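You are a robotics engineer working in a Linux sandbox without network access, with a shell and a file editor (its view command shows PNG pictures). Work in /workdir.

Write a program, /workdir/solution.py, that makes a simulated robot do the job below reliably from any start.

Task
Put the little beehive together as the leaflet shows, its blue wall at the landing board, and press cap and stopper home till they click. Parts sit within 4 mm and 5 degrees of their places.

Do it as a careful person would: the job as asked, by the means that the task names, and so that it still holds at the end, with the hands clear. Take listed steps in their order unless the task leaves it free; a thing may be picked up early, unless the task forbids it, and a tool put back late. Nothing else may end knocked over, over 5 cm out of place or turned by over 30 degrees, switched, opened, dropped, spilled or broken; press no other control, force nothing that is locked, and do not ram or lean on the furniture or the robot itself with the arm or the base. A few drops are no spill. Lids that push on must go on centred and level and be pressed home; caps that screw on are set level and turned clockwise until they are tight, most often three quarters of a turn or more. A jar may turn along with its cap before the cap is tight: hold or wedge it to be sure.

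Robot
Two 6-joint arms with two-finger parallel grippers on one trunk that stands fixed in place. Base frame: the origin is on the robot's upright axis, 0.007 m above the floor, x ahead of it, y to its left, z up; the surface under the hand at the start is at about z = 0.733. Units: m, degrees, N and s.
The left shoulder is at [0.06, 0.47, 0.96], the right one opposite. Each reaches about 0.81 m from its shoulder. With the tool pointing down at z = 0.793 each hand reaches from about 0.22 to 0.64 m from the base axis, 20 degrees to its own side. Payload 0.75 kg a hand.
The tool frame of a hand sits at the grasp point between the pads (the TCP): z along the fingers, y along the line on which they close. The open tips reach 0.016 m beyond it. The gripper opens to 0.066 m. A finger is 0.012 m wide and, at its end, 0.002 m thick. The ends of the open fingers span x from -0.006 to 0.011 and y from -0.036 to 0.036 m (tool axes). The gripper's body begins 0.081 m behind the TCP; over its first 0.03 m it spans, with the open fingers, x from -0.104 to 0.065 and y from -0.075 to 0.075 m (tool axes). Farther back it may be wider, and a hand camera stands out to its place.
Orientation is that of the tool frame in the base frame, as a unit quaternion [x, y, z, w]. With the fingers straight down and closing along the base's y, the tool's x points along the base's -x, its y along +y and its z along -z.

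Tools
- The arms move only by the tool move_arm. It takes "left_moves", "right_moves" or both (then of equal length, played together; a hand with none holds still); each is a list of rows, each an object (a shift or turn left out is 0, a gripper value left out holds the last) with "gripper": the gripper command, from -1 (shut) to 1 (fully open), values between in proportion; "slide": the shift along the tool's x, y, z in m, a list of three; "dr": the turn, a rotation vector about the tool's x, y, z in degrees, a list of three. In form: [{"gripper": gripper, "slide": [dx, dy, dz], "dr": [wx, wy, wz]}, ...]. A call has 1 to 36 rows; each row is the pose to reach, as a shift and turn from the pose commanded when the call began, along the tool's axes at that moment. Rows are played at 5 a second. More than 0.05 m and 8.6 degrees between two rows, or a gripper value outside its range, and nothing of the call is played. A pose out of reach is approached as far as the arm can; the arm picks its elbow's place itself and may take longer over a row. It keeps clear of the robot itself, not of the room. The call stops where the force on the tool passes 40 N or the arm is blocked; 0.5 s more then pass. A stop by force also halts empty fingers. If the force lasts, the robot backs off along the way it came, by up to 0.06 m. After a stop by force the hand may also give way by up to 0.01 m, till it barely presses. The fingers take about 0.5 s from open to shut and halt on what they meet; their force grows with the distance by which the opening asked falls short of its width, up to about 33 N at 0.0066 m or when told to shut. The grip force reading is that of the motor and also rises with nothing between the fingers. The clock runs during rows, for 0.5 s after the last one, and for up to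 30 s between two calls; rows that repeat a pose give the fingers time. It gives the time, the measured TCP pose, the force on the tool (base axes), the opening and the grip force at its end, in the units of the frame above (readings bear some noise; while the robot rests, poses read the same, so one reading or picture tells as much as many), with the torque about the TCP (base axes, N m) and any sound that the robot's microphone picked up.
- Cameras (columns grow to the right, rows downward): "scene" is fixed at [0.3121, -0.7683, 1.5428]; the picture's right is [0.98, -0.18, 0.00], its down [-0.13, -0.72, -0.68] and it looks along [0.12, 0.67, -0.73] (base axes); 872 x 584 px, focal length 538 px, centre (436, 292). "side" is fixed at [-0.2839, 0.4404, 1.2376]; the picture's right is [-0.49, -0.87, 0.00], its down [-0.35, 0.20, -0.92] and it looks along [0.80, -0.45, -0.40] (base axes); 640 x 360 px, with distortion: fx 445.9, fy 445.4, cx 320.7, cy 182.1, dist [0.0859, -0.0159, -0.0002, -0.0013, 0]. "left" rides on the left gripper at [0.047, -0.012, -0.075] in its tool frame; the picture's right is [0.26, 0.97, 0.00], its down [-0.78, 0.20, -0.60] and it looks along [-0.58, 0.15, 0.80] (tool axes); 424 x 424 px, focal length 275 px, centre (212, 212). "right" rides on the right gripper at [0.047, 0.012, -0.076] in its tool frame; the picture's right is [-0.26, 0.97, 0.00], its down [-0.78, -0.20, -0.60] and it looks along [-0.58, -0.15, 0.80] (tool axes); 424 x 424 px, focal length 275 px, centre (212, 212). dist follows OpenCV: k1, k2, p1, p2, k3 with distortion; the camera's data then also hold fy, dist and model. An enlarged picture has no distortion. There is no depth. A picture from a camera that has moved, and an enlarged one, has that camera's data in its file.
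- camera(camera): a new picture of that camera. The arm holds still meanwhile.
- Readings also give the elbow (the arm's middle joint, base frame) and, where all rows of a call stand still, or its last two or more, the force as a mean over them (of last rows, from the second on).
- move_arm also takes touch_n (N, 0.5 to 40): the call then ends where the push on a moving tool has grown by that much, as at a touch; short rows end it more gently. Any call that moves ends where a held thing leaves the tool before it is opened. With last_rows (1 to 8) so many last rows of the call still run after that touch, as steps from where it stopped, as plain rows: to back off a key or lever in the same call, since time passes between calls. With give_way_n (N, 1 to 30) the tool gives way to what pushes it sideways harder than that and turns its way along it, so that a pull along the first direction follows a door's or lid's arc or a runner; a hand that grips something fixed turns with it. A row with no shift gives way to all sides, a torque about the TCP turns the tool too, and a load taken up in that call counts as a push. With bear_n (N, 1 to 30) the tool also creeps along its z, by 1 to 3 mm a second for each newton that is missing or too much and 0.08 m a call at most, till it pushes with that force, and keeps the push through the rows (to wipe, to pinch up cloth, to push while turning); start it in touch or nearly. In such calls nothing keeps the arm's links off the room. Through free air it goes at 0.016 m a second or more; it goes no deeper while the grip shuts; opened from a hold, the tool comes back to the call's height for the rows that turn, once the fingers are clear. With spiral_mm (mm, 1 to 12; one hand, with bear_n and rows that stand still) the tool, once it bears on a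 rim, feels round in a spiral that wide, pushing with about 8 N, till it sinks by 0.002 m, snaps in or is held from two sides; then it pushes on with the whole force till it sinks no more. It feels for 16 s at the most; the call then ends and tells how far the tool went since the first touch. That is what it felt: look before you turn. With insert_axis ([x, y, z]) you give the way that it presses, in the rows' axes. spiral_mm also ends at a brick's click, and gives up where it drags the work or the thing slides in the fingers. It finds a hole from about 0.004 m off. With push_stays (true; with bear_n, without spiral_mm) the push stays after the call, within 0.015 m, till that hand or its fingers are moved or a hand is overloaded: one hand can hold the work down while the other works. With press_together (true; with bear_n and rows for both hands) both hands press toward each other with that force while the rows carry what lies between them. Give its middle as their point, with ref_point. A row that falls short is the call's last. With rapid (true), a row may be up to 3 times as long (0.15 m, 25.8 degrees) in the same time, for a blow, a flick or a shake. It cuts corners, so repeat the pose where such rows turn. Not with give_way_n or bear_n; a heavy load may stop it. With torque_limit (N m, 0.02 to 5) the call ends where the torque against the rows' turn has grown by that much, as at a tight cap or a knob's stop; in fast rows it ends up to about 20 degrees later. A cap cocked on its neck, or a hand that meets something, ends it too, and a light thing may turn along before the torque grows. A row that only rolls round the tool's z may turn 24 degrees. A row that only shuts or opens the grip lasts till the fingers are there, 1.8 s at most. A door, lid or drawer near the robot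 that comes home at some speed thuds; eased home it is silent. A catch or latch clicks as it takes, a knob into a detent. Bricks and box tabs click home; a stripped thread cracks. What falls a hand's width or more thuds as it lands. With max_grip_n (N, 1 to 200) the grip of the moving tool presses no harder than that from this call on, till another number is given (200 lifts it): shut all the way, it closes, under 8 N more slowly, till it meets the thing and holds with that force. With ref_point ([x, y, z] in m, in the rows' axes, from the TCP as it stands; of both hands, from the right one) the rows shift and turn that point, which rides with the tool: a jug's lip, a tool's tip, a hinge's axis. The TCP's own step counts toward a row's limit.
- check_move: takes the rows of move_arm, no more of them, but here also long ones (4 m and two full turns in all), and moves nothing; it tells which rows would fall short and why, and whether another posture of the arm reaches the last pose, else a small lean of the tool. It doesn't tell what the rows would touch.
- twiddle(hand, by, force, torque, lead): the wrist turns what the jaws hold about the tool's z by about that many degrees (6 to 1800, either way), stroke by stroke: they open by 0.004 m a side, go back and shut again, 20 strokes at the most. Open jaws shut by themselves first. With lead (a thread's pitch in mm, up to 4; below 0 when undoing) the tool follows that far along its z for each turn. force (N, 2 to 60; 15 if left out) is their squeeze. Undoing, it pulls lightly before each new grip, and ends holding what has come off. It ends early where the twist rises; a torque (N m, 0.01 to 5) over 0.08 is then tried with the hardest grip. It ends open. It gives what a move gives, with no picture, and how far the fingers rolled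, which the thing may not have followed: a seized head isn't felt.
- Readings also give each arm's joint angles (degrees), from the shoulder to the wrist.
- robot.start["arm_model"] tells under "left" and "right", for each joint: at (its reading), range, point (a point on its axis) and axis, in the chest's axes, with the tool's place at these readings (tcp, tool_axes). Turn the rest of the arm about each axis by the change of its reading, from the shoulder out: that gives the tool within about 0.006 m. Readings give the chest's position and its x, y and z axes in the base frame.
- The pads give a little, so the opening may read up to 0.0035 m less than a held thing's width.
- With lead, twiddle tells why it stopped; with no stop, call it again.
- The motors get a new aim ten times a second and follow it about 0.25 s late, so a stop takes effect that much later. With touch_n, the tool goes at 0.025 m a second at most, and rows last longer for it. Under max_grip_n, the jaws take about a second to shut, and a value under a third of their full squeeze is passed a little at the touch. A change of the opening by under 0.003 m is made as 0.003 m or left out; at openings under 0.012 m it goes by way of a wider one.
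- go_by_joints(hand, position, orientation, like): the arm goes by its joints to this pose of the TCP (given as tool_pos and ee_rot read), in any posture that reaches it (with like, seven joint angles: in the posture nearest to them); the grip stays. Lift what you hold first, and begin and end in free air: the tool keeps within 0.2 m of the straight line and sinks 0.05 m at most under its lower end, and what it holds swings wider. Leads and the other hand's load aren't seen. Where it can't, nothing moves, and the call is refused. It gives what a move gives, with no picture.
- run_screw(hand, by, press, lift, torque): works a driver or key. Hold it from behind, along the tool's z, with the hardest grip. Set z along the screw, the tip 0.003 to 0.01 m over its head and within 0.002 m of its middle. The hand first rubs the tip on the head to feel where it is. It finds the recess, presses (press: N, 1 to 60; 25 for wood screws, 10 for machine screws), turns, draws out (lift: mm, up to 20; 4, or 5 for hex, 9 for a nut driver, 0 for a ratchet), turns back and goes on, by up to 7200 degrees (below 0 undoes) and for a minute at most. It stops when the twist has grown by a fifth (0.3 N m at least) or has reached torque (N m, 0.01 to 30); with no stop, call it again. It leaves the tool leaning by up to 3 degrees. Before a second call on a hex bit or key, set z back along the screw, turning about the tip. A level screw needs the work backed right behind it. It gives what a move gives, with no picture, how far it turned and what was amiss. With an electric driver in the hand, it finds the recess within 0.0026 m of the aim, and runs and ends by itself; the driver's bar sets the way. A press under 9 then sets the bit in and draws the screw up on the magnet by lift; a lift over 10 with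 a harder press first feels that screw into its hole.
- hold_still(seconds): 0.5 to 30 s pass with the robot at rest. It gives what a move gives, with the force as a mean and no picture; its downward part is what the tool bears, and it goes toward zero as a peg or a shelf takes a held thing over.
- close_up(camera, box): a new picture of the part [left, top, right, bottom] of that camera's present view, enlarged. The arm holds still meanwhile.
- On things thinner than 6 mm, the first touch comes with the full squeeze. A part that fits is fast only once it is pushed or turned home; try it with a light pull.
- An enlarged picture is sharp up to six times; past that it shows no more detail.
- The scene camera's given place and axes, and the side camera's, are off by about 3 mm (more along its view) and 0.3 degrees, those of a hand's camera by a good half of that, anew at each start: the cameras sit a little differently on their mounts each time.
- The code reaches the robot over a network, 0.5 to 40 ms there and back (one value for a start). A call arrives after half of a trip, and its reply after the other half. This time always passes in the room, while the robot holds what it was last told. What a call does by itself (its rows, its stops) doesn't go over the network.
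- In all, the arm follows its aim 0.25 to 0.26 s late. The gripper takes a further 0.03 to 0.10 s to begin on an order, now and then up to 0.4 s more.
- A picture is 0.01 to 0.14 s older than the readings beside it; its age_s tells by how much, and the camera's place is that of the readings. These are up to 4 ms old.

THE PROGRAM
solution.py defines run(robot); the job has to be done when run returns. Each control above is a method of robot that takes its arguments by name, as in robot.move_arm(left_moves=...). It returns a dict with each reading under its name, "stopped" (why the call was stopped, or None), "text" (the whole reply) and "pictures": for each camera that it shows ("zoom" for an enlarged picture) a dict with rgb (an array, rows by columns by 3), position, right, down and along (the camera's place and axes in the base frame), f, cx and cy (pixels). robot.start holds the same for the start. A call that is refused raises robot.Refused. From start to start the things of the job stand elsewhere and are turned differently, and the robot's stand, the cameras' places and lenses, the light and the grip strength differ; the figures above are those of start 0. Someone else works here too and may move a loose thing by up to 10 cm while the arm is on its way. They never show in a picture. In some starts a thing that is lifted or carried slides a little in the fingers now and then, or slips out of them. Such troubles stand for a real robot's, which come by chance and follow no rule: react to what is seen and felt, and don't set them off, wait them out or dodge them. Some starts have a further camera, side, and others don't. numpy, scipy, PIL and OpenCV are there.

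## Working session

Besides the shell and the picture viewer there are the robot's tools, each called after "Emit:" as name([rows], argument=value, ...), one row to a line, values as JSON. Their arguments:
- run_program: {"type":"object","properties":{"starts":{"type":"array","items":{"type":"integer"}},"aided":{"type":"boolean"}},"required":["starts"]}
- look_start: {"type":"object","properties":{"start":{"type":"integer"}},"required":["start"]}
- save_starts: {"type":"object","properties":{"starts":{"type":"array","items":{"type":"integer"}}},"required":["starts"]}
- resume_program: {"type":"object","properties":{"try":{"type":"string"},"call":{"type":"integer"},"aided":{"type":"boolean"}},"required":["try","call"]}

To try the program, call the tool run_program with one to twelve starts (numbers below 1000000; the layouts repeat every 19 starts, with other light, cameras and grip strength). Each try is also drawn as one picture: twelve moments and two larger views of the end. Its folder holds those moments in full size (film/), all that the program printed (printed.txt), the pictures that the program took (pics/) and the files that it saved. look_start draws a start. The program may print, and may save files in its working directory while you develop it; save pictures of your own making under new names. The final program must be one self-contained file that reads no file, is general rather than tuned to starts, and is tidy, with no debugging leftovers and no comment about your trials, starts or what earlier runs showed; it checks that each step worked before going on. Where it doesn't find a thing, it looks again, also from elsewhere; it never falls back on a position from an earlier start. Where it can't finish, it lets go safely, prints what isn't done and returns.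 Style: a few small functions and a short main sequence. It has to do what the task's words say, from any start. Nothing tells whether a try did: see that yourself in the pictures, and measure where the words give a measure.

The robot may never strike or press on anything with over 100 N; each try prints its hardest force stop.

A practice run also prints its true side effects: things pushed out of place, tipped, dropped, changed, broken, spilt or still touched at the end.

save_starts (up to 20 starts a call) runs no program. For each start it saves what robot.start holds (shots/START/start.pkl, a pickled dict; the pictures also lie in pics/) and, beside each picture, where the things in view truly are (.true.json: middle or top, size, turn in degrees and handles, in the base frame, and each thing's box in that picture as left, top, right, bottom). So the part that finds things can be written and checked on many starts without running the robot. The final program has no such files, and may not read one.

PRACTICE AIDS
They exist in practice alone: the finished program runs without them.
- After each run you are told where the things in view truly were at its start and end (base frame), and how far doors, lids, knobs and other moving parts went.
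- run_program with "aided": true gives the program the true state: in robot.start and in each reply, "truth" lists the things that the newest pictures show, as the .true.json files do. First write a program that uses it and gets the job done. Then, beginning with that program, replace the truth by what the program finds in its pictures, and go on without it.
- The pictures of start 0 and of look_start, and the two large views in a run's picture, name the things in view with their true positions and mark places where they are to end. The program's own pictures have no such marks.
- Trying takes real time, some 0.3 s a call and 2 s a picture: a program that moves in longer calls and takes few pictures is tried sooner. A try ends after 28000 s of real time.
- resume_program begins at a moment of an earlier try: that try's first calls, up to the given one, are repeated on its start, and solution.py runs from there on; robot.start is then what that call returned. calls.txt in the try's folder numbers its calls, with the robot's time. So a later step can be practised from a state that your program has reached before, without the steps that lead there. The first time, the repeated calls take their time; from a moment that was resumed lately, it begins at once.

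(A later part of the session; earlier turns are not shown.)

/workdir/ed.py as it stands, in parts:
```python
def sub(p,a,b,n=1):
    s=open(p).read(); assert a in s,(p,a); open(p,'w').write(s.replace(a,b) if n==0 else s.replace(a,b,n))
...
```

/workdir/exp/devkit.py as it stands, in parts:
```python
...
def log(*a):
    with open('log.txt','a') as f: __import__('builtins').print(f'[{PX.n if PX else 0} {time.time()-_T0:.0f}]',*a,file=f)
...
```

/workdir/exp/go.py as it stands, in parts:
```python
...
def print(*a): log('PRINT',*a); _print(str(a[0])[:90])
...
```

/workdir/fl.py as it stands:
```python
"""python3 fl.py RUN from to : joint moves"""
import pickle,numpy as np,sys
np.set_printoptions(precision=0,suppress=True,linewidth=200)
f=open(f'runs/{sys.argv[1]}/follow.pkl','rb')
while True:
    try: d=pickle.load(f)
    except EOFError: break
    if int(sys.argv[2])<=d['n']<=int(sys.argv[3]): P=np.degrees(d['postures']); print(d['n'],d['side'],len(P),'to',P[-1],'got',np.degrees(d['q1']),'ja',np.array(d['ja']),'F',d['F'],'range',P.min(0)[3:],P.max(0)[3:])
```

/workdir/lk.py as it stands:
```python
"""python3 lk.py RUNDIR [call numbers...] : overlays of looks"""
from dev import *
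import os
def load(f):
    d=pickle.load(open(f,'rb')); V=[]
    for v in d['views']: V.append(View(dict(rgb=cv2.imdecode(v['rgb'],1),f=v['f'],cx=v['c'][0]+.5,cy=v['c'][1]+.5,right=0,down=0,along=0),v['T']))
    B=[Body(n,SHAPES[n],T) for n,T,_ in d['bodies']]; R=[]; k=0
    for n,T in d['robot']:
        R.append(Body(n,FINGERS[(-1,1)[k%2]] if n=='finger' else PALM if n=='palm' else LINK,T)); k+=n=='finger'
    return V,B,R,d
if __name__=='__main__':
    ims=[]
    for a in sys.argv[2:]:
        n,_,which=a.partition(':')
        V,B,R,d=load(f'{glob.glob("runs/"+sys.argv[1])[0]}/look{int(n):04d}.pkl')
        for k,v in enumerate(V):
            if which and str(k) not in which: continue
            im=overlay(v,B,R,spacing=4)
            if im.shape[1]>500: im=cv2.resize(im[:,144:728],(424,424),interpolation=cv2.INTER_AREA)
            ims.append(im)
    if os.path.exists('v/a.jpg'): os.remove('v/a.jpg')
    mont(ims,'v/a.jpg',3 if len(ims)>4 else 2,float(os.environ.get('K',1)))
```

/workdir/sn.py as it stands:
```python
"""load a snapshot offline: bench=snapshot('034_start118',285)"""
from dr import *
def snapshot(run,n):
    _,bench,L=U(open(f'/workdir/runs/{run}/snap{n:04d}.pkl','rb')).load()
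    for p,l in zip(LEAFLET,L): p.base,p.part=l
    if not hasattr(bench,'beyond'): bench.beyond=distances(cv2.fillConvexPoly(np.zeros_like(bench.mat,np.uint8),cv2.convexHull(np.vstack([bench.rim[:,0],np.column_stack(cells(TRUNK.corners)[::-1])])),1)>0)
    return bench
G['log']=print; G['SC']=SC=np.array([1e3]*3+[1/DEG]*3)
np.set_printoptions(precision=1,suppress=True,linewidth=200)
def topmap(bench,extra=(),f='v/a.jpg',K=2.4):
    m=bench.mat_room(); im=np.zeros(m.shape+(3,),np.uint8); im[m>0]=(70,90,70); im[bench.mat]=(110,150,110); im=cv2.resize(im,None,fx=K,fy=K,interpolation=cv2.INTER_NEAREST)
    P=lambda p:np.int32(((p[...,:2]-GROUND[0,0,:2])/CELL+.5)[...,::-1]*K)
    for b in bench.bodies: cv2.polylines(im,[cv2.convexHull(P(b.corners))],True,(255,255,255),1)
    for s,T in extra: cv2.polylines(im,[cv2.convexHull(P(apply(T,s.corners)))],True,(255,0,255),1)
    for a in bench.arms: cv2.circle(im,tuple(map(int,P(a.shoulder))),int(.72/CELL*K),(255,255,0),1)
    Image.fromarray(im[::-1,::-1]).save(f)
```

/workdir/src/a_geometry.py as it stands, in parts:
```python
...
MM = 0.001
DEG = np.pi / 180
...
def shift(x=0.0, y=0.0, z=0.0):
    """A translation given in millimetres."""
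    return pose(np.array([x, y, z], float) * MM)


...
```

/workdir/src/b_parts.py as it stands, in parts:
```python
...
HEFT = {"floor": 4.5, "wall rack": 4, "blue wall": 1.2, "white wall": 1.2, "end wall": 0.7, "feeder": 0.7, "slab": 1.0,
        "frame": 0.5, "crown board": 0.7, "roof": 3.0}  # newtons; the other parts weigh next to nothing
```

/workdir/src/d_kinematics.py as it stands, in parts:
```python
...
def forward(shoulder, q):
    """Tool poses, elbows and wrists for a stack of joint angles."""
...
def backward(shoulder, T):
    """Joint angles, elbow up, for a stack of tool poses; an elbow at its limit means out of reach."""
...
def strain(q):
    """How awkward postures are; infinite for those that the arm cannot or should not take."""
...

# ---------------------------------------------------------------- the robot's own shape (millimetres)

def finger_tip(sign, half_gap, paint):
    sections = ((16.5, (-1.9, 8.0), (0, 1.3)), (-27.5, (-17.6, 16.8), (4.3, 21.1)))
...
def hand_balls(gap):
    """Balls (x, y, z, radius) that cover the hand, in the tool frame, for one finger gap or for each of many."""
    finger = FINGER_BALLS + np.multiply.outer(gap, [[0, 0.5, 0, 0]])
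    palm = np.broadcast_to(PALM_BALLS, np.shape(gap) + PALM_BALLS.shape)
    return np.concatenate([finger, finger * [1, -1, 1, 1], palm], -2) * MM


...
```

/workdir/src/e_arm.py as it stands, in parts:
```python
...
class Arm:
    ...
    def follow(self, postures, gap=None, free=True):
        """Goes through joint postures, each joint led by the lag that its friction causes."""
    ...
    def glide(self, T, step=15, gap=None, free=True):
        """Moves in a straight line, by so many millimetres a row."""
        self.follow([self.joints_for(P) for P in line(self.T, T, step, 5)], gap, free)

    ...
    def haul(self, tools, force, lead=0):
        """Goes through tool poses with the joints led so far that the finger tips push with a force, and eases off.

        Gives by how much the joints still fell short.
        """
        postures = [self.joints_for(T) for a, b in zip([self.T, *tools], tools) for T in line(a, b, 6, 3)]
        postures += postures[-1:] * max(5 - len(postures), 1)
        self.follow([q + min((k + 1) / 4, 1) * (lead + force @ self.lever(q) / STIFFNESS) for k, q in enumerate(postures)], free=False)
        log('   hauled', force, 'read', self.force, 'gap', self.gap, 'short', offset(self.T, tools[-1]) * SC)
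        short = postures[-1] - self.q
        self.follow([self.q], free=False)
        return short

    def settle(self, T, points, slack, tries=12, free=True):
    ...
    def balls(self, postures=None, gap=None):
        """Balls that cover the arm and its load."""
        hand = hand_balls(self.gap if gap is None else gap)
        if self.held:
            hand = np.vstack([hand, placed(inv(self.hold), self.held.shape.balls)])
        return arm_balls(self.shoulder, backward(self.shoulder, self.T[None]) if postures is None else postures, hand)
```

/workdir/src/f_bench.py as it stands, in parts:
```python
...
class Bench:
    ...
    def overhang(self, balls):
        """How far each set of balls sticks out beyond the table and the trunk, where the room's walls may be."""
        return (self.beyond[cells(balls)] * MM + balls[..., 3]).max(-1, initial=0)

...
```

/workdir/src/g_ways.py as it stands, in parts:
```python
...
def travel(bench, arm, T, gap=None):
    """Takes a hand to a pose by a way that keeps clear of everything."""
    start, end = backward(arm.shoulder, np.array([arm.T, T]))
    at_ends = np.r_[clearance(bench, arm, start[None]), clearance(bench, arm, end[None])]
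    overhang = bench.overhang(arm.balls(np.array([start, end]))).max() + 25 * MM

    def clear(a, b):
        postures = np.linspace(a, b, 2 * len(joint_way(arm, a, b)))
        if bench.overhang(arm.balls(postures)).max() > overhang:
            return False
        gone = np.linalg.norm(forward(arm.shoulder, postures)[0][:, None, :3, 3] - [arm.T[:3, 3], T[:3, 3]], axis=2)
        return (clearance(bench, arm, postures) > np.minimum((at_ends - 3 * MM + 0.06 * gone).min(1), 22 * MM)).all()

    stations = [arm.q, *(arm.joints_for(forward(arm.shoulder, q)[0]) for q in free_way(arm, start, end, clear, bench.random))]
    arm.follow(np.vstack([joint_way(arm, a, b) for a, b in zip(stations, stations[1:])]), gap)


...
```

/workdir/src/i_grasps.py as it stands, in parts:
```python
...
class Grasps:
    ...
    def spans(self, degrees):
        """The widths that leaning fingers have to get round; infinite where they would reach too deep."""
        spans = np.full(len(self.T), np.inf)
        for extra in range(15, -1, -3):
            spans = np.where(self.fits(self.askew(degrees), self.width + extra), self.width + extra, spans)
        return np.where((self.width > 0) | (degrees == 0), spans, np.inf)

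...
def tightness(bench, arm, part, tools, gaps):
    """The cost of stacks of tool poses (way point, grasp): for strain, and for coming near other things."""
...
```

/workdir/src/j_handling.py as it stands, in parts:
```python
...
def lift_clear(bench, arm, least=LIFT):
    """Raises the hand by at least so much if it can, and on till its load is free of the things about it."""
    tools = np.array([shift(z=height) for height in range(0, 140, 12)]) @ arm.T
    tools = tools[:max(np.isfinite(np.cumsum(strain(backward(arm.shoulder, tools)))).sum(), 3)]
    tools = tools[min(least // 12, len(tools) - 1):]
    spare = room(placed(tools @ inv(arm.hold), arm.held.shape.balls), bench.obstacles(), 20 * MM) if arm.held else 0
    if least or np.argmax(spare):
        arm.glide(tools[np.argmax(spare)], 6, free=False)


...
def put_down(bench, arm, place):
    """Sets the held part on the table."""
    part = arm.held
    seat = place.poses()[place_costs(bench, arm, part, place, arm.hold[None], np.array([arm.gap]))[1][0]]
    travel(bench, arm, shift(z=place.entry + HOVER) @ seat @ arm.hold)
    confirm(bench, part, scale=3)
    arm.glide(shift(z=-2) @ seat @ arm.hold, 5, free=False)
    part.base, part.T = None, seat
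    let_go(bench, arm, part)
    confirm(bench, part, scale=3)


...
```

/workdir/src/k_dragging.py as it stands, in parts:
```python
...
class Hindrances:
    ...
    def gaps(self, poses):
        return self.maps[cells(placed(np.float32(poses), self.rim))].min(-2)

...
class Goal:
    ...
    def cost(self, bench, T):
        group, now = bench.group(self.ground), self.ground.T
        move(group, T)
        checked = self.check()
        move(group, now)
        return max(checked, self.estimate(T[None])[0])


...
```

```bash
cd /workdir && cat > /tmp/e.py <<'EOF'
from sn import *
import glob,pickle,re
np.set_printoptions(precision=0,suppress=True,linewidth=200)
def load(r):
    f=open(f'{r}/follow.pkl','rb'); D=[]
    while True:
        try: D.append(pickle.load(f))
        except Exception: return D
out=[]
for r in sorted(glob.glob('runs/0[234]*/follow.pkl')):
    r=r[:-11]; D=load(r); L=open(r+'/log.txt').read()
    stops=[int(m) for m in re.findall(r'\[(\d+) \d+\] move_arm \[.stopped in row \d+ \(\w+ hand\): the force',L)]
    prev={}
    for x in D:
        if x.get('held')=='roof' and prev.get(x['side'])!='roof':
            T,el,wr=forward(x['sh'],x['q0']); R=lambda p:np.hypot(*(p-x['sh'])[:2])
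            out.append((R(el)*10+R(wr)*8+R(T[:3,3])*7,r[5:],x['n'],x['side'],np.degrees(x['q0'][[1,2,4]]),'r %.2f %.2f %.2f'%(R(el),R(wr),R(T[:3,3])),'lag %.1f'%np.degrees(x['q1'][1]-x['postures'][-1][1]),'band %.1f %.1f'%tuple(np.degrees(x['bands'][1])),'F',x['F'],'STOP' if any(0<s-x['n']<15 for s in stops) else ''))
        prev[x['side']]=x.get('held')
for o in sorted(out,key=lambda o:o[0])[-32:]: print('%.2f'%o[0],*o[1:])
EOF
export OMP_NUM_THREADS=1 OPENBLAS_NUM_THREADS=1; PYTHONPATH=$PYTHONPATH:/workdir python3 /tmp/e.py; cat src/i_grasps.py
```

```text
# ---------------------------------------------------------------- choosing grasps

LIFT, HOVER = 24, 12
HAND_OVER_COST = 3.0
CLOSING = {"x": [turn("z", 90)], "y": [np.eye(4)], "z": [turn("x", 90)], "round": [turn("z", a) for a in range(0, 180, 30)]}


class Grasps:
    """All the ways to pinch a shape: tool poses in its frame, with the widths between the fingers."""

    def __init__(self, name):
        options = [(shift(*point) @ axes, turn("y", tilt) @ turn("z", flip) @ shift(*-PINCH), width, price)
                   for pinches, price in ((PINCHES, 0), (SHALLOW_PINCHES, 4))
                   for axis, width, points in pinches.get(name, ()) for point in points for axes in CLOSING[axis]
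                   for tilt in range(0, 360, 15) for flip in (0, 180)]
        at, tool, width, price = map(np.array, zip(*options))
        self.model = Body(name, SHAPES[name], np.eye(4))
        free = self.fits(at @ tool, width)
        self.at, self.tool, self.width, self.price = at[free], tool[free], width[free], price[free]
        self.T = self.at @ self.tool

    def fits(self, tools, widths):
        return room(placed(tools, hand_balls(widths + 4)), [self.model]) > 0.4 * MM

    def askew(self, degrees):
        """The same grasps with the fingers leaning against the faces that they pinch."""
        tools = self.tool.copy()
        tools[:, 1, 3] -= 6 * MM * tools[:, 2, 2] * np.sin(degrees * DEG)
        return self.at @ turn("x", degrees) @ tools

    @functools.cache
    def spans(self, degrees):
        """The widths that leaning fingers have to get round; infinite where they would reach too deep."""
        spans = np.full(len(self.T), np.inf)
        for extra in range(15, -1, -3):
            spans = np.where(self.fits(self.askew(degrees), self.width + extra), self.width + extra, spans)
        return np.where((self.width > 0) | (degrees == 0), spans, np.inf)

    def beside(self, hold, width):
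        """The cost of each grasp as a second one, while another hand has this hold."""
        coarse = np.r_[0, 1, 5, 8, 11, 13:22, 22, 23, 27, 30, 33, 35:len(hand_balls(0))]
        if not hasattr(self, "balls"):
            self.balls = placed(self.T, hand_balls(self.width + 12)[:, coarse]).astype(np.float32)
        gap = room_between(placed(hold, hand_balls(width + 12)[coarse]).astype(np.float32), self.balls) / MM
        facing = np.maximum(-self.T[:, :3, 2] @ hold[:3, 2], 0)
        return np.where(gap > 6, (np.maximum(18 - gap, 0) / 9) ** 2 + 2 * facing ** 2 + self.price, np.inf)

    def slippage_cost(self, hold):
        """The cost of a hold for having crept away from the places that are good to pinch."""
        away = np.linalg.norm(self.at[:, :3, 3] - apply(hold, PINCH * MM), axis=1).min() / MM
        return min(0.5 * max(away - 3, 0) ** 2, 12)

    def pairs(self):
        return np.array([self.beside(T, width) for T, width in zip(self.T, self.width)])


grasps_of = functools.cache(Grasps)


def twist_cost(part, holds, tools):
    """How hard its weight twists a part between the fingers."""
    lever = (inv(holds) @ np.r_[part.shape.centre, 1])[..., :3] - PINCH * MM
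    torque = np.cross(lever, tools[..., 2, :3]) * HEFT.get(part.name, 0.15)
    return ((torque / [0.12, 0.05, 0.12]) ** 2).sum(-1)


def miss_cost(part):
    """The cost of each grasp for being like one that has failed on this part."""
    holds = grasps_of(part.name).T
    return sum(5 * np.exp(-(((holds - miss) * [1.5, 1.5, 1.5, 40]) ** 2).sum((1, 2))) for miss in part.misses)


def nearness_cost(balls, bodies):
    """The cost of each set of balls for coming near the bodies."""
    spare = room(balls * [1, 1, 1, 1.1], bodies, 8 * MM) / MM
    return np.where(spare > -1.5, ((8 - spare) / 4.5) ** 2, np.inf)


def tightness(bench, arm, part, tools, gaps):
    """The cost of stacks of tool poses (way point, grasp): for strain, and for coming near other things."""
    q = backward(arm.shoulder, tools)
    cost = strain(q).max(0) + np.where(np.ptp(q, axis=0).max(1) < 80 * DEG, 0, np.inf)
    k = np.nonzero(np.isfinite(cost))[0]
    if len(k):
        hands = hand_balls(gaps[k])
        balls = np.array([arm_balls(arm.shoulder, postures[k], hands) for postures in q])
        cost[k] += (nearness_cost(balls, bench.obstacles(part)) + np.interp(bench.overhang(balls), (0.02, 0.1), (0, 2))).max(0)
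    return cost


def leans(part):
    """By how much the fingers may lean against the faces that they pinch, each with its cost."""
    if racked(part):  # a wall that is cocked in its pocket would lift the rack along
        return [(degrees, (degrees / 10) ** 2) for degrees in sorted(range(-21, 22, 3), key=abs) if abs(lean_of(part) + degrees) < 10.5]
    most = 35 if part.name in ("wall rack", "roof") else 10 if part.T[2, 2] > 0.99 else 25
    return [(degrees, (degrees / 8) ** 2) for degrees in sorted(range(-most, most + 1, 5), key=abs)]


def pick_costs(bench, arm, part, lift=LIFT, options=None):
    """For each grasp the cost of taking the part with it, and by how much the fingers have to lean."""
    grasps = grasps_of(part.name)
    cost, lean = np.full(len(grasps.T), np.inf), np.zeros(len(grasps.T))
    for degrees, price in options or leans(part):
        k = np.nonzero((cost > price + 2) & (grasps.spans(degrees) < 60))[0]
        tools = part.T @ grasps.askew(degrees)[k]
        way = np.array([tools, tools @ shift(z=-20), tools @ shift(z=-50), shift(z=lift) @ tools])
        new = tightness(bench, arm, part, way, grasps.spans(degrees)[k] + 8) + price
        new += twist_cost(part, grasps.T[k], tools) * (lift > 0) + 0.5 * (1 + tools[:, 2, 2])
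        lean[k], cost[k] = np.where(new < cost[k], degrees, lean[k]), np.minimum(new, cost[k])
    return cost + grasps.price + miss_cost(part), lean


def least_pick_cost(bench, part):
    return min(pick_costs(bench, arm, part)[0].min() for arm in bench.arms)


def slant_cost(part, holds, seat):
    """How ill these holds suit pushing the part straight down into its seat."""
    tools = seat @ holds
    aside = (tools @ np.r_[PINCH * MM, 1])[:, :2] - apply(seat, part.shape.middle)[:2]
    blind = ("slide" in part.name) & ((holds @ np.r_[LENS * MM, 1])[:, 1] > -20 * MM)  # the wall would hide the rails
    return 6 * (1 + tools[:, 2, 2]) + (aside ** 2).sum(1) / (25 * MM) ** 2 + twist_cost(part, holds, tools) + 7 * blind


def place_costs(bench, arm, part, place, holds, widths):
    """For each hold the cost of setting the part in its place, and the best of the place's equal seats."""
    costs = []
    for seat in place.poses():
        tools = shift(z=place.drop) @ seat @ holds
        cost = slant_cost(part, holds, seat) * (1 if place.base else 0.2)
        k = np.nonzero(cost < 12)[0]
        rise = place.entry - place.drop
        way = np.array([tools, tools @ shift(z=-30), shift(z=rise / 2) @ tools, shift(z=rise + HOVER) @ tools,
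                        shift(z=place.entry + HOVER) @ seat @ place.stand_off @ holds])
        cost[cost >= 12] = np.inf
        cost[k] += tightness(bench, arm, part, way[:, k], widths[k] + 5)
        costs.append(cost)
    return np.min(costs, 0), np.argmin(costs, 0)


def onward_costs(bench, part, place, hand_overs):
    """For each arm and grasp the cost of getting the part to its place with at most so many hand-overs."""
    grasps = grasps_of(part.name)
    direct = {arm: place_costs(bench, arm, part, place, grasps.T, grasps.width)[0] for arm in bench.arms}
    costs = direct
    for _ in range(hand_overs):
        costs = {arm: np.minimum(direct[arm], HAND_OVER_COST + (grasps.pairs + costs[bench.other(arm)]).min(1))
                 for arm in bench.arms}
    return costs


@functools.cache
def meeting_poses():
    """Poses of a tool between the shoulders, high over the table."""
    return np.array([pose(position) @ turn("z", yaw) @ turn("y", 180 - tilt) @ turn("z", roll - yaw)
                     for position in grid((0.33, 0.42, 0.5), (-0.1, 0, 0.1), (0.98, 1.08)) for tilt in (0, 22, 45, 68, 90)
                     for yaw in range(0, 360, 30 if tilt else 360) for roll in range(0, 360, 30)])


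def plan_meeting(bench, giver, onward):
    """The taker's best grasp for a hand-over, with the pose at which the giver holds the part out."""
    part, taker = giver.held, bench.other(giver)
    grasps, best = grasps_of(part.name), (np.inf, None, None)
    giving = strain(backward(giver.shoulder, meeting_poses())) + twist_cost(part, giver.hold, meeting_poses())
    middles = meeting_poses() @ inv(giver.hold) @ np.r_[part.shape.middle, 1]
    giving += np.interp(bench.mat_room()[cells(middles)], (0, 80), (2.5, 0)) + 3 * np.maximum(middles[:, 2] - 0.9, 0)
    tools, giving = meeting_poses()[giving < 6], giving[giving < 6]
    costs = grasps.beside(giver.hold, giver.gap) + onward + miss_cost(part)
    for k in np.argsort(costs)[:40]:
        if costs[k] + 0.5 >= best[0]:
            break
        takes = tools @ inv(giver.hold) @ grasps.T[k]
        q = backward(taker.shoulder, np.array([takes, takes @ shift(z=-55)]))
        total = costs[k] + giving + strain(q).max(0) + twist_cost(part, grasps.T[k], takes)
        total += 0.3 * strain(backward(giver.shoulder, tools @ shift(z=-45))) + 99 * (np.ptp(q, axis=0).max(1) > 1)
        few = np.argsort(total)[:12]
        a = giver.balls(backward(giver.shoulder, tools[few]))
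        b = taker.balls(q[0, few], grasps.width[k])
        free = (room(np.hstack([a, b]), bench.obstacles()) > 0.03) & (room_between(a[:, -12:], b[:, -12:]) > 0.03)
        for j in few[free][:1]:
            best = min(best, (total[j], k, tools[j]), key=first)
    if best[0] > 90:
        raise Trouble(f"the {part.name} cannot be passed to the other hand")
    return best[1:]


class Place:
    """Where a part goes: one of several equal seats, on the hive's floor or on the table.

    Heights over the seat (mm): at entry the part reaches the hive, at mouth the fit gets close, at drop it is let go.
    """

    def __init__(self, name, seats, entry, mouth=0, drop=0, clicks=False):
        self.name, self.seats, self.entry, self.mouth, self.drop, self.clicks = name, seats, entry, mouth, drop, clicks
        slide = "slide" in name  # a slide comes down well clear of its wall, and then with its foot along it
        self.stand_off, self.lean = shift(y=-14 * slide), shift(y=0.6 * slide) @ turn("x", 1.5 * slide)
        self.base, self.part = None, None  # the floor that it is on, and the part that has been set in it
        corners = SHAPES[name].corners
        self.feet = corners[np.abs(corners[:, 2] / MM - (76.4 if name in ("feeder", "frame") else 0)) < 1]

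    def poses(self):
        return [seat if self.base is None else self.base.T @ seat for seat in self.seats]

    def holds(self, part):
        """Whether the part sits in one of the seats; a round one may be turned any way, and the slab is loose in its feeder."""
        axes, slack = slice(2 if len(self.seats) > 2 else 0, 3), (9 if self.name == "slab" else 3.8) * MM
        return any(np.linalg.norm(apply(seat, part.shape.middle) - part.middle) < slack
                   and (apply(part.T, self.feet) - apply(seat, self.feet))[:, 2].max() < 1.1 * slack
                   and np.linalg.norm((seat - part.T)[:3, axes], axis=0).max() < 4.8 * DEG for seat in self.poses())


def ways(count, seat):
    return [seat @ turn("z", 360 * k / count) for k in range(count)]


FRONT, BACK = shift(0, -63, 30), shift(0, 63, 30) @ turn("z", 180)
LEAFLET = [
    Place("white wall", [BACK], 105, 105), Place("blue wall", [FRONT], 105, 105),
    *(Place("end wall", ways(2, shift(x, 0, 30) @ turn("z", 90)), 105, 105) for x in (-101, 101)),
    Place("yellow slide", [FRONT @ shift(y=-5.5)], 48, 48, drop=28),
    Place("green slide", [BACK @ shift(y=-5.5)], 55, 55, drop=35),
    Place("feeder", ways(2, shift(70, 0, 40.4)), 95, 18.6),
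    Place("slab", ways(2, shift(70, 0, 43.4)), 82, 82, drop=18),
    *(Place("frame", ways(2, shift(x, 0, 40.4)), 95, 18.6) for x in (-70, 35, -35, 0)),
    Place("crown board", [shift(0, 0, 125.4)], 10, 10),
    Place("cage", ways(12, shift(-17.5, 0, 78.6)), 52, 52),
    Place("stopper", ways(12, shift(70, 0, 125.4)), 4.7, 4.7, clicks=True),
    Place("cap", ways(12, shift(-17.5, 0, 141)), 8, 8, clicks=True),
    Place("roof", ways(2, shift(0, 0, 122.5)), 32.5, 12.5),
]Traceback (most recent call last):
  File "/tmp/e.py", line 11, in <module>
    r=r[:-11]; D=load(r); L=open(r+'/log.txt').read()
                            ~~~~^^^^^^^^^^^^^^
FileNotFoundError: [Errno 2] No such file or directory: 'runs/022_start100/log.txt'
```

```bash
cd /workdir && sed -i "s/glob.glob('runs\/0\[234\]\*\/follow.pkl')/glob.glob('runs\/0[34]*\/follow.pkl')+glob.glob('runs\/02[6-9]*\/follow.pkl')/" /tmp/e.py; export OMP_NUM_THREADS=1 OPENBLAS_NUM_THREADS=1; PYTHONPATH=$PYTHONPATH:/workdir python3 /tmp/e.py; cat src/b_parts.py | tail -50
```

```text
8.69 026_start107 1583 right [31. 98. 49.] r 0.20 0.44 0.45 lag 0.4 band 0.5 0.9 F [ 1. -0. -8.] 
8.98 034_start120 1467 right [34. 92. 57.] r 0.22 0.46 0.45 lag 0.7 band -0.5 0.7 F [ 1.  0. -9.] 
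9.02 040_start139 1538 right [34. 92. 57.] r 0.22 0.46 0.45 lag 0.4 band 0.8 0.8 F [ 0. -0. -9.] 
9.11 036_start135 1738 right [34. 90. 58.] r 0.22 0.47 0.46 lag 0.6 band 1.3 0.8 F [ 2.  0. -9.] 
9.18 030_start98 117 right [34. 90. 56.] r 0.22 0.47 0.47 lag 2.0 band 0.0 0.1 F [ 2.  0. -9.] 
9.20 040_start136 116 right [34. 90. 55.] r 0.22 0.47 0.47 lag 1.3 band 0.0 0.3 F [ 0. -0. -8.] 
9.71 035_start126 1238 right [38. 83. 56.] r 0.23 0.49 0.50 lag 0.5 band 1.0 0.7 F [ 1. -0. -8.] 
10.14 039_start129 1779 right [42. 73. 67.] r 0.24 0.52 0.51 lag 1.1 band 0.5 0.8 F [ 2. -1. -9.] 
10.31 040_start137 133 right [39. 84. 30.] r 0.24 0.49 0.58 lag 0.7 band 0.6 0.8 F [ 2.  1. -9.] 
10.33 040_start138 1547 right [44. 71. 66.] r 0.25 0.52 0.52 lag 0.6 band 0.9 0.8 F [ 3.  0. -7.] 
10.34 034_start119 1443 right [44. 71. 67.] r 0.25 0.52 0.52 lag -0.1 band 1.1 1.0 F [ 2. -0. -9.] 
10.65 036_start130 106 right [46. 65. 70.] r 0.26 0.54 0.54 lag 1.8 band 0.2 0.3 F [ 0. -0. -8.] 
10.74 036_start130 1539 right [47. 63. 71.] r 0.26 0.54 0.54 lag 0.9 band 1.0 0.9 F [ 1.  1. -9.] 
10.84 036_start131 1537 right [46. 69. 51.] r 0.26 0.53 0.58 lag 1.2 band 0.9 0.6 F [ 2.  1. -9.] 
10.88 039_start118 1389 right [46. 67. 54.] r 0.26 0.53 0.58 lag 1.5 band 0.3 0.5 F [ 2. -0. -9.] 
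11.03 040_start136 1382 right [51. 58. 71.] r 0.27 0.55 0.56 lag 0.9 band 1.1 0.7 F [ 2. -0. -9.] 
11.14 035_start124 1595 right [52. 56. 71.] r 0.27 0.56 0.56 lag 1.2 band 1.0 0.5 F [ 5. -0. -9.] 
11.61 035_start127 145 right [60. 47. 77.] r 0.29 0.58 0.59 lag 0.9 band 0.8 0.8 F [ 4.  0. -9.] 
11.73 035_start127 1532 right [53. 60. 38.] r 0.27 0.55 0.65 lag 1.4 band 0.7 0.7 F [ 4. -2. -9.] 
11.73 041_start141 145 right [61. 42. 77.] r 0.29 0.58 0.59 lag 1.7 band 0.3 0.5 F [ 3.  1. -8.] 
11.75 040_start141 154 right [65. 42. 80.] r 0.30 0.58 0.59 lag 1.3 band 0.7 0.8 F [ 4.  0. -8.] 
11.77 039_start121 200 right [60. 46. 72.] r 0.29 0.58 0.61 lag 1.8 band 0.5 0.5 F [ 4.  2. -9.] 
11.79 035_start122 1737 right [58. 44. 69.] r 0.29 0.58 0.61 lag 1.0 band -0.4 0.6 F [ 4. -2. -9.] 
11.81 039_start121 263 right [56. 60. 43.] r 0.28 0.55 0.65 lag 0.8 band 1.2 0.9 F [ 14.  -1. -10.] 
11.90 040_start140 144 right [62. 41. 73.] r 0.29 0.58 0.61 lag 1.0 band 0.7 0.8 F [ 4.  1. -8.] 
12.05 040_start140 1585 right [57. 58. 33.] r 0.28 0.56 0.68 lag 1.0 band 0.8 1.0 F [ 3. -1. -8.] 
12.08 036_start133 155 right [63. 42. 63.] r 0.29 0.58 0.64 lag 0.9 band 1.3 0.9 F [ 4.  0. -8.] 
12.09 031_start114 152 right [62. 41. 64.] r 0.29 0.58 0.64 lag 1.8 band 1.0 0.7 F [ 2. -0. -8.] 
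12.25 040_start137 1618 right [61. 42. 53.] r 0.29 0.58 0.67 lag 1.5 band 0.8 0.7 F [ 7. -1. -9.] STOP
12.34 036_start133 1681 right [62. 43. 48.] r 0.29 0.58 0.68 lag 1.8 band 1.7 0.5 F [ 2.  0. -8.] STOP
12.53 039_start121 1730 right [64. 43. 41.] r 0.30 0.58 0.70 lag 1.7 band 1.0 0.9 F [ 14.  -4. -11.] STOP
12.75 040_start141 1563 right [65. 41. 30.] r 0.30 0.59 0.73 lag 1.7 band 0.7 0.8 F [  8.  -2. -10.] STOP
    "cage": Shape([disc(6.4, (0, 51.5), "yellow", taper=1.3), disc(13.1, (51.5, 62.3), "yellow"), disc(5.9, (62.3, 70), "yellow")]),
    "stopper": Shape([disc(8.8, (0, 4.7), "red", taper=1.1), disc(12.5, (4.7, 17.2), "red", bevel=1)]),
    "cap": Shape([disc(10.6, (0, 14), "pink", bevel=1), disc(6.6, (-0.02, 1), "bore")]),
    "roof": Shape([box(126, 88, (44.5, 47.5), "zinc"), box(123.3, 85.4, (0, 44.5), "blue"),
                   box(39.5, 7.6, (47.5, 67.3), "brown", 1)]),
    "wall rack": wall_rack_shape(),
    "holder": Shape([box(100, 24.5, (0, 25.5), "brown"), box((62.5, 77.5), 7.5, (20, 25.52), "hole"),
                     *(box((x - 23, x + 23), (3.2, 7.8), (20, 25.52), "hole") for x in (-68, 2))]),
    "frame rack": Shape([box((-244.3, 18), 58, (0, 20), "brown")]),
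}
STANDS = ("floor", "wall rack", "frame rack", "holder")
HIVE = Shape([box(115, 82, (0, 135), "oak")])
STOCK = {
    "wall rack": [("white wall", shift(0, 50.1, 6)), ("blue wall", shift(0, 0, 6)),
                  ("end wall", shift(0, -46.3, 6)), ("end wall", shift(0, -88.2, 6))],
    "frame rack": [("slab", shift(0, 0, 6)), *(("frame", shift(-93.1 - 44.1 * k, 0, 6)) for k in range(4))],
}
SLOTS = {  # where else parts may be stowed
    "frame rack": [("feeder", shift(-46, 0, 6))],
    "holder": [*(("cage", shift(x, 0, 6)) for x in (-70, 70)),
               *((name, shift(x, 0, 6) @ turn("z", yaw) @ shift(y=7))
                 for name in ("yellow slide", "green slide") for x in (-68, 0, 68) for yaw in (0, 180))],
}
LONG_WALL_PINCHES = [("y", 10, grid((-70, -35, 0, 35, 70), 0, 95) + grid((-78, 78), 0, (20, 60)))]
SLIDE_PINCHES = [("x", 15, grid(0, (-9, -12.5), 70)), ("x", 44, grid(0, -5.5, (45, 68)) + grid(0, -2.5, 74) + grid(0, -1.5, (12, 40))),
                 ("y", 3, grid((-15, 15), -1.5, (27, 54))), ("z", 15.7, grid(0, -9, 72))]
PINCHES = {  # the axis along which the fingers close, the width between them (none to push) and the points between their tips
    "floor": [(axis, 28, grid((-101, 101), (-63, 63), 118)) for axis in "xy"],
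    "wall rack": [("y", 9.4, grid((-40, 0, 40), -98.7, 11)),
                  ("round", 0, grid((-70, 0, 70), (-116, 78), 8) + grid((-118, 118), (-75, -19, 37), 8))],
    "blue wall": LONG_WALL_PINCHES, "white wall": LONG_WALL_PINCHES,
    "end wall": [("y", 10, grid((-40, -20, 0, 20, 40), 0, 90) + grid((-42, 42), 0, (24, 55, 72)))],
    "yellow slide": SLIDE_PINCHES, "green slide": SLIDE_PINCHES,
    "feeder": [("x", 24, grid(0, (-34, -17, 0, 17, 34), 78) + grid(0, (-34, 34), (14, 45)))],
    "slab": [("x", 15.2, grid(0, (-27, -13, 0, 13, 27), 67.5) + grid(0, (-27, 27), (12, 38)))],
    "frame": [("x", 19, grid(0, (-40, -20, 0, 20, 40), 74)), ("x", 15.8, grid(0, (-39, 39), (12, 45)))],
    "crown board": [("x", 13.4, grid(19.9, (-15, 0, 15), 12)), ("z", 4.7, grid((-60, -10), (-44, 44), 2.35))],
    "cage": [("round", 26.2, grid(0, 0, 57)), ("round", 12.8, grid(0, 0, 25))],
    "stopper": [("round", 25, grid(0, 0, 11))],
    "cap": [("round", 21.2, grid(0, 0, 7))],
    "roof": [("y", 15.2, grid((-28, -14, 0, 14, 28), 0, 55))],
}
LEDGE_PINCHES = [("z", 8.5, grid((-35, 0, 35), 8, 82.5)), ("x", 56.8, grid(0, -8, 40))]
SHALLOW_PINCHES = {  # for parts that lie flat
    "blue wall": LEDGE_PINCHES, "white wall": LEDGE_PINCHES,
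    "feeder": [("z", 8.6, grid((-2, 2), (-53, 53), 80.7)), ("y", 3, grid(0, (-44.5, 44.5), 80))],
    "frame": [("z", 8.6, grid((-4.5, 4.5), (-28, 0, 28), 80.7)), ("y", 6, grid((-4, 4), (-43, 43), (20, 50)))],
}
HEFT = {"floor": 4.5, "wall rack": 4, "blue wall": 1.2, "white wall": 1.2, "end wall": 0.7, "feeder": 0.7, "slab": 1.0,
        "frame": 0.5, "crown board": 0.7, "roof": 3.0}  # newtons; the other parts weigh next to nothing
```

```bash
cd /workdir && cat ed.py && cat > /tmp/e.py <<'EOF'
from ed import *
sub(D,'''

# ---------------------------------------------------------------- the robot's own shape''','''

def burden(shoulder, q, weight):
    """How hard it is for the shoulder to raise the arm from these postures with a weight in the hand."""
    T, elbow, wrist = forward(shoulder, q)
    levers = np.linalg.norm((np.stack([elbow, wrist, T[..., :3, 3]], -2) - shoulder)[..., :2], axis=-1)
    return np.interp(levers @ [10, 8, 4 + weight], (11.3, 11.8, 12.05, 13), (0, 1.5, 10, 40)) * (weight > 2)


# ---------------------------------------------------------------- the robot's own shape''')
sub(I,'''def tightness(bench, arm, part, tools, gaps):''','''def tightness(bench, arm, part, tools, gaps, lifted=False):''')
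sub(I,'''    if len(k):
        hands = hand_balls(gaps[k])
''','''    if len(k):
        cost[k] += burden(arm.shoulder, q[:, k], lifted * HEFT.get(part.name, 0)).max(0)
        hands = hand_balls(gaps[k])
''')
sub(I,"grasps.spans(degrees)[k] + 8) + price","grasps.spans(degrees)[k] + 8, lift > 0) + price")
sub(I,"way[:, k], widths[k] + 5)","way[:, k], widths[k] + 5, True)")
sub(G,'''    overhang = bench.overhang(arm.balls(np.array([start, end]))).max() + 25 * MM
''','''    overhang = bench.overhang(arm.balls(np.array([start, end]))).max() + 25 * MM
    load = lambda *postures: burden(arm.shoulder, postures, HEFT.get(arm.held.name, 0) if arm.held else 0).max()
''')
sub(G,"if bench.overhang(arm.balls(postures)).max() > overhang:","if bench.overhang(arm.balls(postures)).max() > overhang or load(*postures) > load(start, end) + 1:")
sub(J,'''    tools = tools[:max(np.isfinite(np.cumsum(strain(backward(arm.shoulder, tools)))).sum(), 3)]
''','''    postures = backward(arm.shoulder, tools)
    tools = tools[:max(np.isfinite(np.cumsum(strain(postures))).sum(), (postures[:3, 2] > 22 * DEG).sum(), 1)]
''')
sub(J,'''    arm.glide(shift(z=-2) @ seat @ arm.hold, 5, free=False)
    part.base, part.T = None, seat
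''','''    arm.glide(shift(z=-2) @ seat @ arm.hold, 4, free=False)
    arm.ease()
    part.base, part.T = None, seat
''')
sub(E,'''        self.follow([self.q], free=False)
        return short
''','''        self.ease()
        return short

    def ease(self):
        """Stops pressing on what the hand touches."""
        self.follow([self.q], free=False)
''')
EOF
PYTHONPATH=$PYTHONPATH:/workdir python3 /tmp/e.py; W=150 ./ev 040_start139 5;  W=150 ./ev 040_start138 5
```

```text
def sub(p,a,b,n=1):
    s=open(p).read(); assert a in s,(p,a); open(p,'w').write(s.replace(a,b) if n==0 else s.replace(a,b,n))
def cut(p,a,b,new):
    s=open(p).read(); i=s.index(a); j=s.index(b,i) if b else len(s); open(p,'w').write(s[:i]+new+s[j:])
A,B,C,D,E,F,G,H,I,J,K,L=['src/%s.py'%n for n in 'a_geometry b_parts c_vision d_kinematics e_arm f_bench g_ways h_finding i_grasps j_handling k_dragging l_main'.split()]
[94] drag plan floor merit 29.4 from 265.7 [-70.1 -67.2 -34. ] 11 of 11 try 0 27040 []
[94] PINCH right floor lean 10 at [101. 63.5 118.1] z [ 0.9 0.1 -0.5] y [ 0. -1. -0.2] 28.0 q [ 39.1 66.5 37.3 -62.1 46.3 -87.9]
[100] look floor 0.40/1406 moved [ 3.1 0.2 0.1 0. 0. -0.7] left [-0.3 -1.3 0.2 -0.3 0.4 0.2] right [-3.1 1.1 1. 0.1 0.3 1. ] 5 views all 0.43
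[104] look floor 0.08/835 moved [-1.1 -0.5 -0. 0. 0. -0.2] 3 views all 0.14
[106] look floor 0.08/909 moved [ 4.5 -0.1 0.1 0. 0. -4.6] left [ 0.4 -0.5 -0. -0. 0. 0. ] 2 views all 0.31
[106] PRINT the floor is not where it was
--
[354] PINCH left blue wall lean 0 at [35. 0. 95.] z [-0.7 0. -0.7] y [ 0. -1. -0.] 10.0 q [-42.2 53.2 58. 50. 56.8 -76. ]
[358] look blue wall 0.48/827 moved [ 0.4 -0.1 -0.1 -0.1 -0.1 -0. ] 3 views all 0.42
[362] look blue wall 0.44/733 moved [-0.2 -0.5 -0.1 -0.1 0.1 -0.1] 3 views all 0.41
[362] settle left 0 calls miss 0.22 [ 1.2 -1. -0.2 0. 0.1 -0. ]
[366] settle left 3 calls miss 4.69 [ 1.7 -1.7 6.5 -0.4 -0.9 0.2]
[366] PRINT the fingers do not get round the blue wall
--
[400] PINCH right blue wall lean 0 at [ 0. 0. 95.] z [ 0.7 0. -0.7] y [ 0. -1. 0.] 10.0 q [ 70.5 35.2 78.5 -75.7 42.2 -103.2]
[405] look blue wall 0.53/765 moved [ 1.7 -2.2 1. -0.7 -1. 0.1] left [ 0.2 -1. 0.2 0. 0.1 0.1] right [-0.2 0.8 0.2 0. -0.2 -0.1] 4 views all 0.44
[409] look blue wall 0.53/627 moved [ 0.1 0.2 0.1 0.2 -0.2 0. ] 3 views all 0.47
[409] settle right 0 calls miss 0.28 [ 0.2 2. -0.2 0.5 -0.5 0.2]
[413] settle right 3 calls miss 2.15 [-0.8 1.4 2.7 0.4 0. 0.2]
[415] PRINT the fingers missed the blue wall
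--
[664] look end wall 0.50/480 moved [-0.2 -0.6 -0.4 -0.2 0.6 -0.1] 4 views all 0.38
[667] look end wall 0.50/370 moved [ 0. 0. -0.1 0. -0. -0. ] 3 views all 0.37
[667] SEATED end wall [ 0.1 -0.2 -0.1] [-0. 0.1 -0. ] False
[667] SNAP FILL 4 yellow slide call 667 clock 629.7
[669] look yellow slide 0.38/465 moved [ 0.4 -0.4 -0.8 0.2 1.1 0.3] 2 views all 0.37
[669] PRINT the yellow slide is out of reach
[465] settle left 0 calls miss 0.69 [-0.1 -0.9 -0.6 0.1 -0. 0.1]
[466] SEIZE left gap 8.8
[471] look wall rack 0.27/953 moved [-1.5 1.1 0. 0. 0. -0.3] left [ 0.5 -0.4 0.1 0. -0.1 -0.1] 4 views all 0.28
[474] look end wall 0.31/426 moved [-13.6 -4. -14.8 -2.3 7.4 -0.2] 3 views all 0.34
[477] look end wall 0.29/235 moved [-0.1 0.2 0.5 0.1 0.1 -0.1] 3 views all 0.33
[477] PRINT the end wall has shifted in the fingers
```

```bash
cd /workdir && python3 lk.py 040_start139 362:012 409:012; python3 fl.py 040_start139 354 420 | cut -c1-170; W=170 ./lq 040_start139 366 440
```

```text
354 right 17 to [ 66. -13. 103.   1.  75.   1.] got [ 66. -15. 104.  -0.  75.   1.] ja [ 66. -14.   0. 104.  -0.  75.   1.] F [2. 6. 3.] range [ 1. 75.  1.] [ 1. 84. 44.]
355 left 19 to [-45.  47.  64.  49.  59. -77.] got [-45.  48.  63.  48.  59. -76.] ja [ 45.  48.   0.  63. -48.  59.  76.] F [-9.  7.  1.] range [  1.  59. -77.] [49. 71.
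359 left 2 to [-43.  50.  61.  49.  57. -76.] got [-43.  50.  62.  49.  57. -76.] ja [ 43.  50.   0.  61. -49.  57.  76.] F [-9.  8.  2.] range [ 49.  57. -76.] [ 49.  58
363 left 3 to [-42.  53.  58.  49.  56. -75.] got [-42.  53.  58.  49.  56. -75.] ja [ 42.  54.   0.  58. -49.  57.  75.] F [-10.   7.   2.] range [ 49.  56. -76.] [ 49. 
364 left 1 to [-41.  53.  58.  49.  56. -74.] got [-42.  53.  57.  49.  56. -74.] ja [ 42.  54.   0.  57. -49.  56.  74.] F [-2.  2. -1.] range [ 49.  56. -74.] [ 49.  56
365 left 1 to [-41.  53.  59.  49.  56. -75.] got [-41.  53.  59.  49.  56. -75.] ja [ 41.  54.   0.  58. -49.  56.  75.] F [ 8. -6. -2.] range [ 49.  56. -75.] [ 49.  56
366 left 1 to [-41.  52.  59.  49.  56. -75.] got [-41.  53.  59.  49.  56. -74.] ja [ 41.  54.   0.  58. -49.  56.  74.] F [ 7. -7. -3.] range [ 49.  56. -75.] [ 49.  56
368 left 4 to [-44.  49.  62.  48.  58. -75.] got [-43.  50.  62.  48.  59. -75.] ja [ 43.  50.   0.  62. -48.  58.  75.] F [ 11. -10.  -4.] range [ 48.  57. -75.] [ 49. 
369 left 16 to [-44.  44.  55.  43.  68. -64.] got [-43.  44.  55.  43.  68. -64.] ja [ 43.  44.   0.  55. -43.  68.  64.] F [ 0. -1. -4.] range [ 43.  59. -74.] [ 48.  6
370 left 17 to [-66. -13. 103.  -1.  71.   0.] got [-66. -14. 104.   0.  71.  -0.] ja [ 66. -14.   0. 104.  -0.  71.   0.] F [ 3. -5.  2.] range [ -1.  68. -63.] [42. 71.
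378 left 23 to [-41.  53.  45.  30.  72. 122.] got [-41.  54.  44.  30.  73. 122.] ja [  41.   54.    0.   43.  -30.   73. -122.] F [-12.  10.   1.] range [ 1. 71.  2.] [
382 left 2 to [-40.  56.  44.  30.  70. 122.] got [-40.  56.  43.  30.  70. 123.] ja [  40.   56.    0.   43.  -30.   70. -123.] F [ 2. -2.  3.] range [ 30.  70. 122.] [ 
386 left 3 to [-39.  58.  42.  30.  69. 122.] got [-39.  59.  41.  30.  69. 122.] ja [  39.   59.    0.   41.  -30.   69. -122.] F [-11.   9.   1.] range [ 30.  69. 122.]
387 left 1 to [-39.  58.  42.  30.  69. 123.] got [-39.  59.  42.  30.  69. 123.] ja [  39.   59.    0.   42.  -30.   70. -123.] F [-4.  4. -1.] range [ 30.  69. 123.] [ 
388 left 1 to [-39.  58.  42.  30.  68. 122.] got [-39.  59.  42.  30.  68. 122.] ja [  39.   59.    0.   42.  -30.   68. -122.] F [-2.  1. -2.] range [ 30.  68. 122.] [ 
389 left 1 to [-39.  58.  42.  30.  69. 123.] got [-39.  59.  42.  30.  69. 123.] ja [  39.   59.    0.   41.  -30.   69. -123.] F [ 2. -2. -2.] range [ 30.  69. 123.] [ 
391 left 7 to [-39.  57.  38.  29.  74. 126.] got [-39.  58.  38.  28.  74. 126.] ja [  39.   58.    0.   38.  -28.   74. -126.] F [-0.  1. -5.] range [ 29.  70. 123.] [ 
398 left 5 to [-39.  58.  34.  28.  77. 128.] got [-39.  58.  35.  28.  77. 127.] ja [  39.   58.    0.   35.  -28.   77. -127.] F [ 2. -1. -4.] range [ 28.  75. 126.] [ 
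400 left 49 to [-39.  22.  77. -19.  67. -64.] got [-39.  22.  79. -19.  66. -64.] ja [39. 22.  0. 78. 19. 66. 63.] F [-7.  5. -3.] range [-19.  55. -64.] [ 26.  76. 127.
401 right 34 to [  74.   28.   86.  -75.   49. -100.] got [  75.   28.   85.  -75.   49. -100.] ja [  74.   28.    0.   85.  -75.   49. -100.] F [-3. -8.  0.] range [ -75
406 right 2 to [  72.   32.   82.  -76.   47. -101.] got [  72.   32.   82.  -76.   47. -101.] ja [  72.   32.    0.   82.  -76.   47. -101.] F [-3. -8.  1.] range [ -76.
410 right 3 to [  70.   35.   79.  -77.   46. -101.] got [  71.   35.   79.  -77.   46. -101.] ja [  71.   35.    0.   79.  -77.   46. -101.] F [ -3. -10.   2.] range [ -
411 right 1 to [  70.   35.   79.  -77.   45. -102.] got [  70.   35.   80.  -77.   45. -101.] ja [  70.   35.    0.   80.  -77.   45. -101.] F [ 3. 10. -1.] range [ -77.
412 right 1 to [  70.   34.   79.  -76.   46. -102.] got [  70.   35.   79.  -77.   45. -101.] ja [  70.   35.    0.   78.  -77.   45. -102.] F [ 0.  0. -4.] range [ -76.
413 right 1 to [  70.   34.   79.  -76.   46. -102.] got [  70.   35.   79.  -77.   46. -101.] ja [  70.   35.    0.   79.  -77.   46. -101.] F [ 4. 11. -2.] range [ -76.
417 right 4 to [  73.   31.   84.  -77.   48. -100.] got [  73.   31.   85.  -77.   48. -100.] ja [  73.   31.    0.   85.  -77.   48. -100.] F [ 4. 10. -2.] range [ -77.
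419 left 16 to [-39.  21.  60. -18.  83. -70.] got [-39.  22.  61. -17.  83. -69.] ja [39. 22.  0. 60. 18. 84. 69.] F [-10.   8.  -7.] range [-19.  67. -70.] [-18.  83. -
[366 589] PRINT the fingers do not get round the blue wall
[366 589] RECOVER
[375 598] SNAP FILL 1 blue wall
[377 601] PINCH left blue wall lean 0
[400 633] PINCH right blue wall lean 0
[415 652] PRINT the fingers missed the blue wall
[415 652] RECOVER
[432 678] SNAP FILL 1 blue wall
[433 681] PINCH right blue wall lean 0
```

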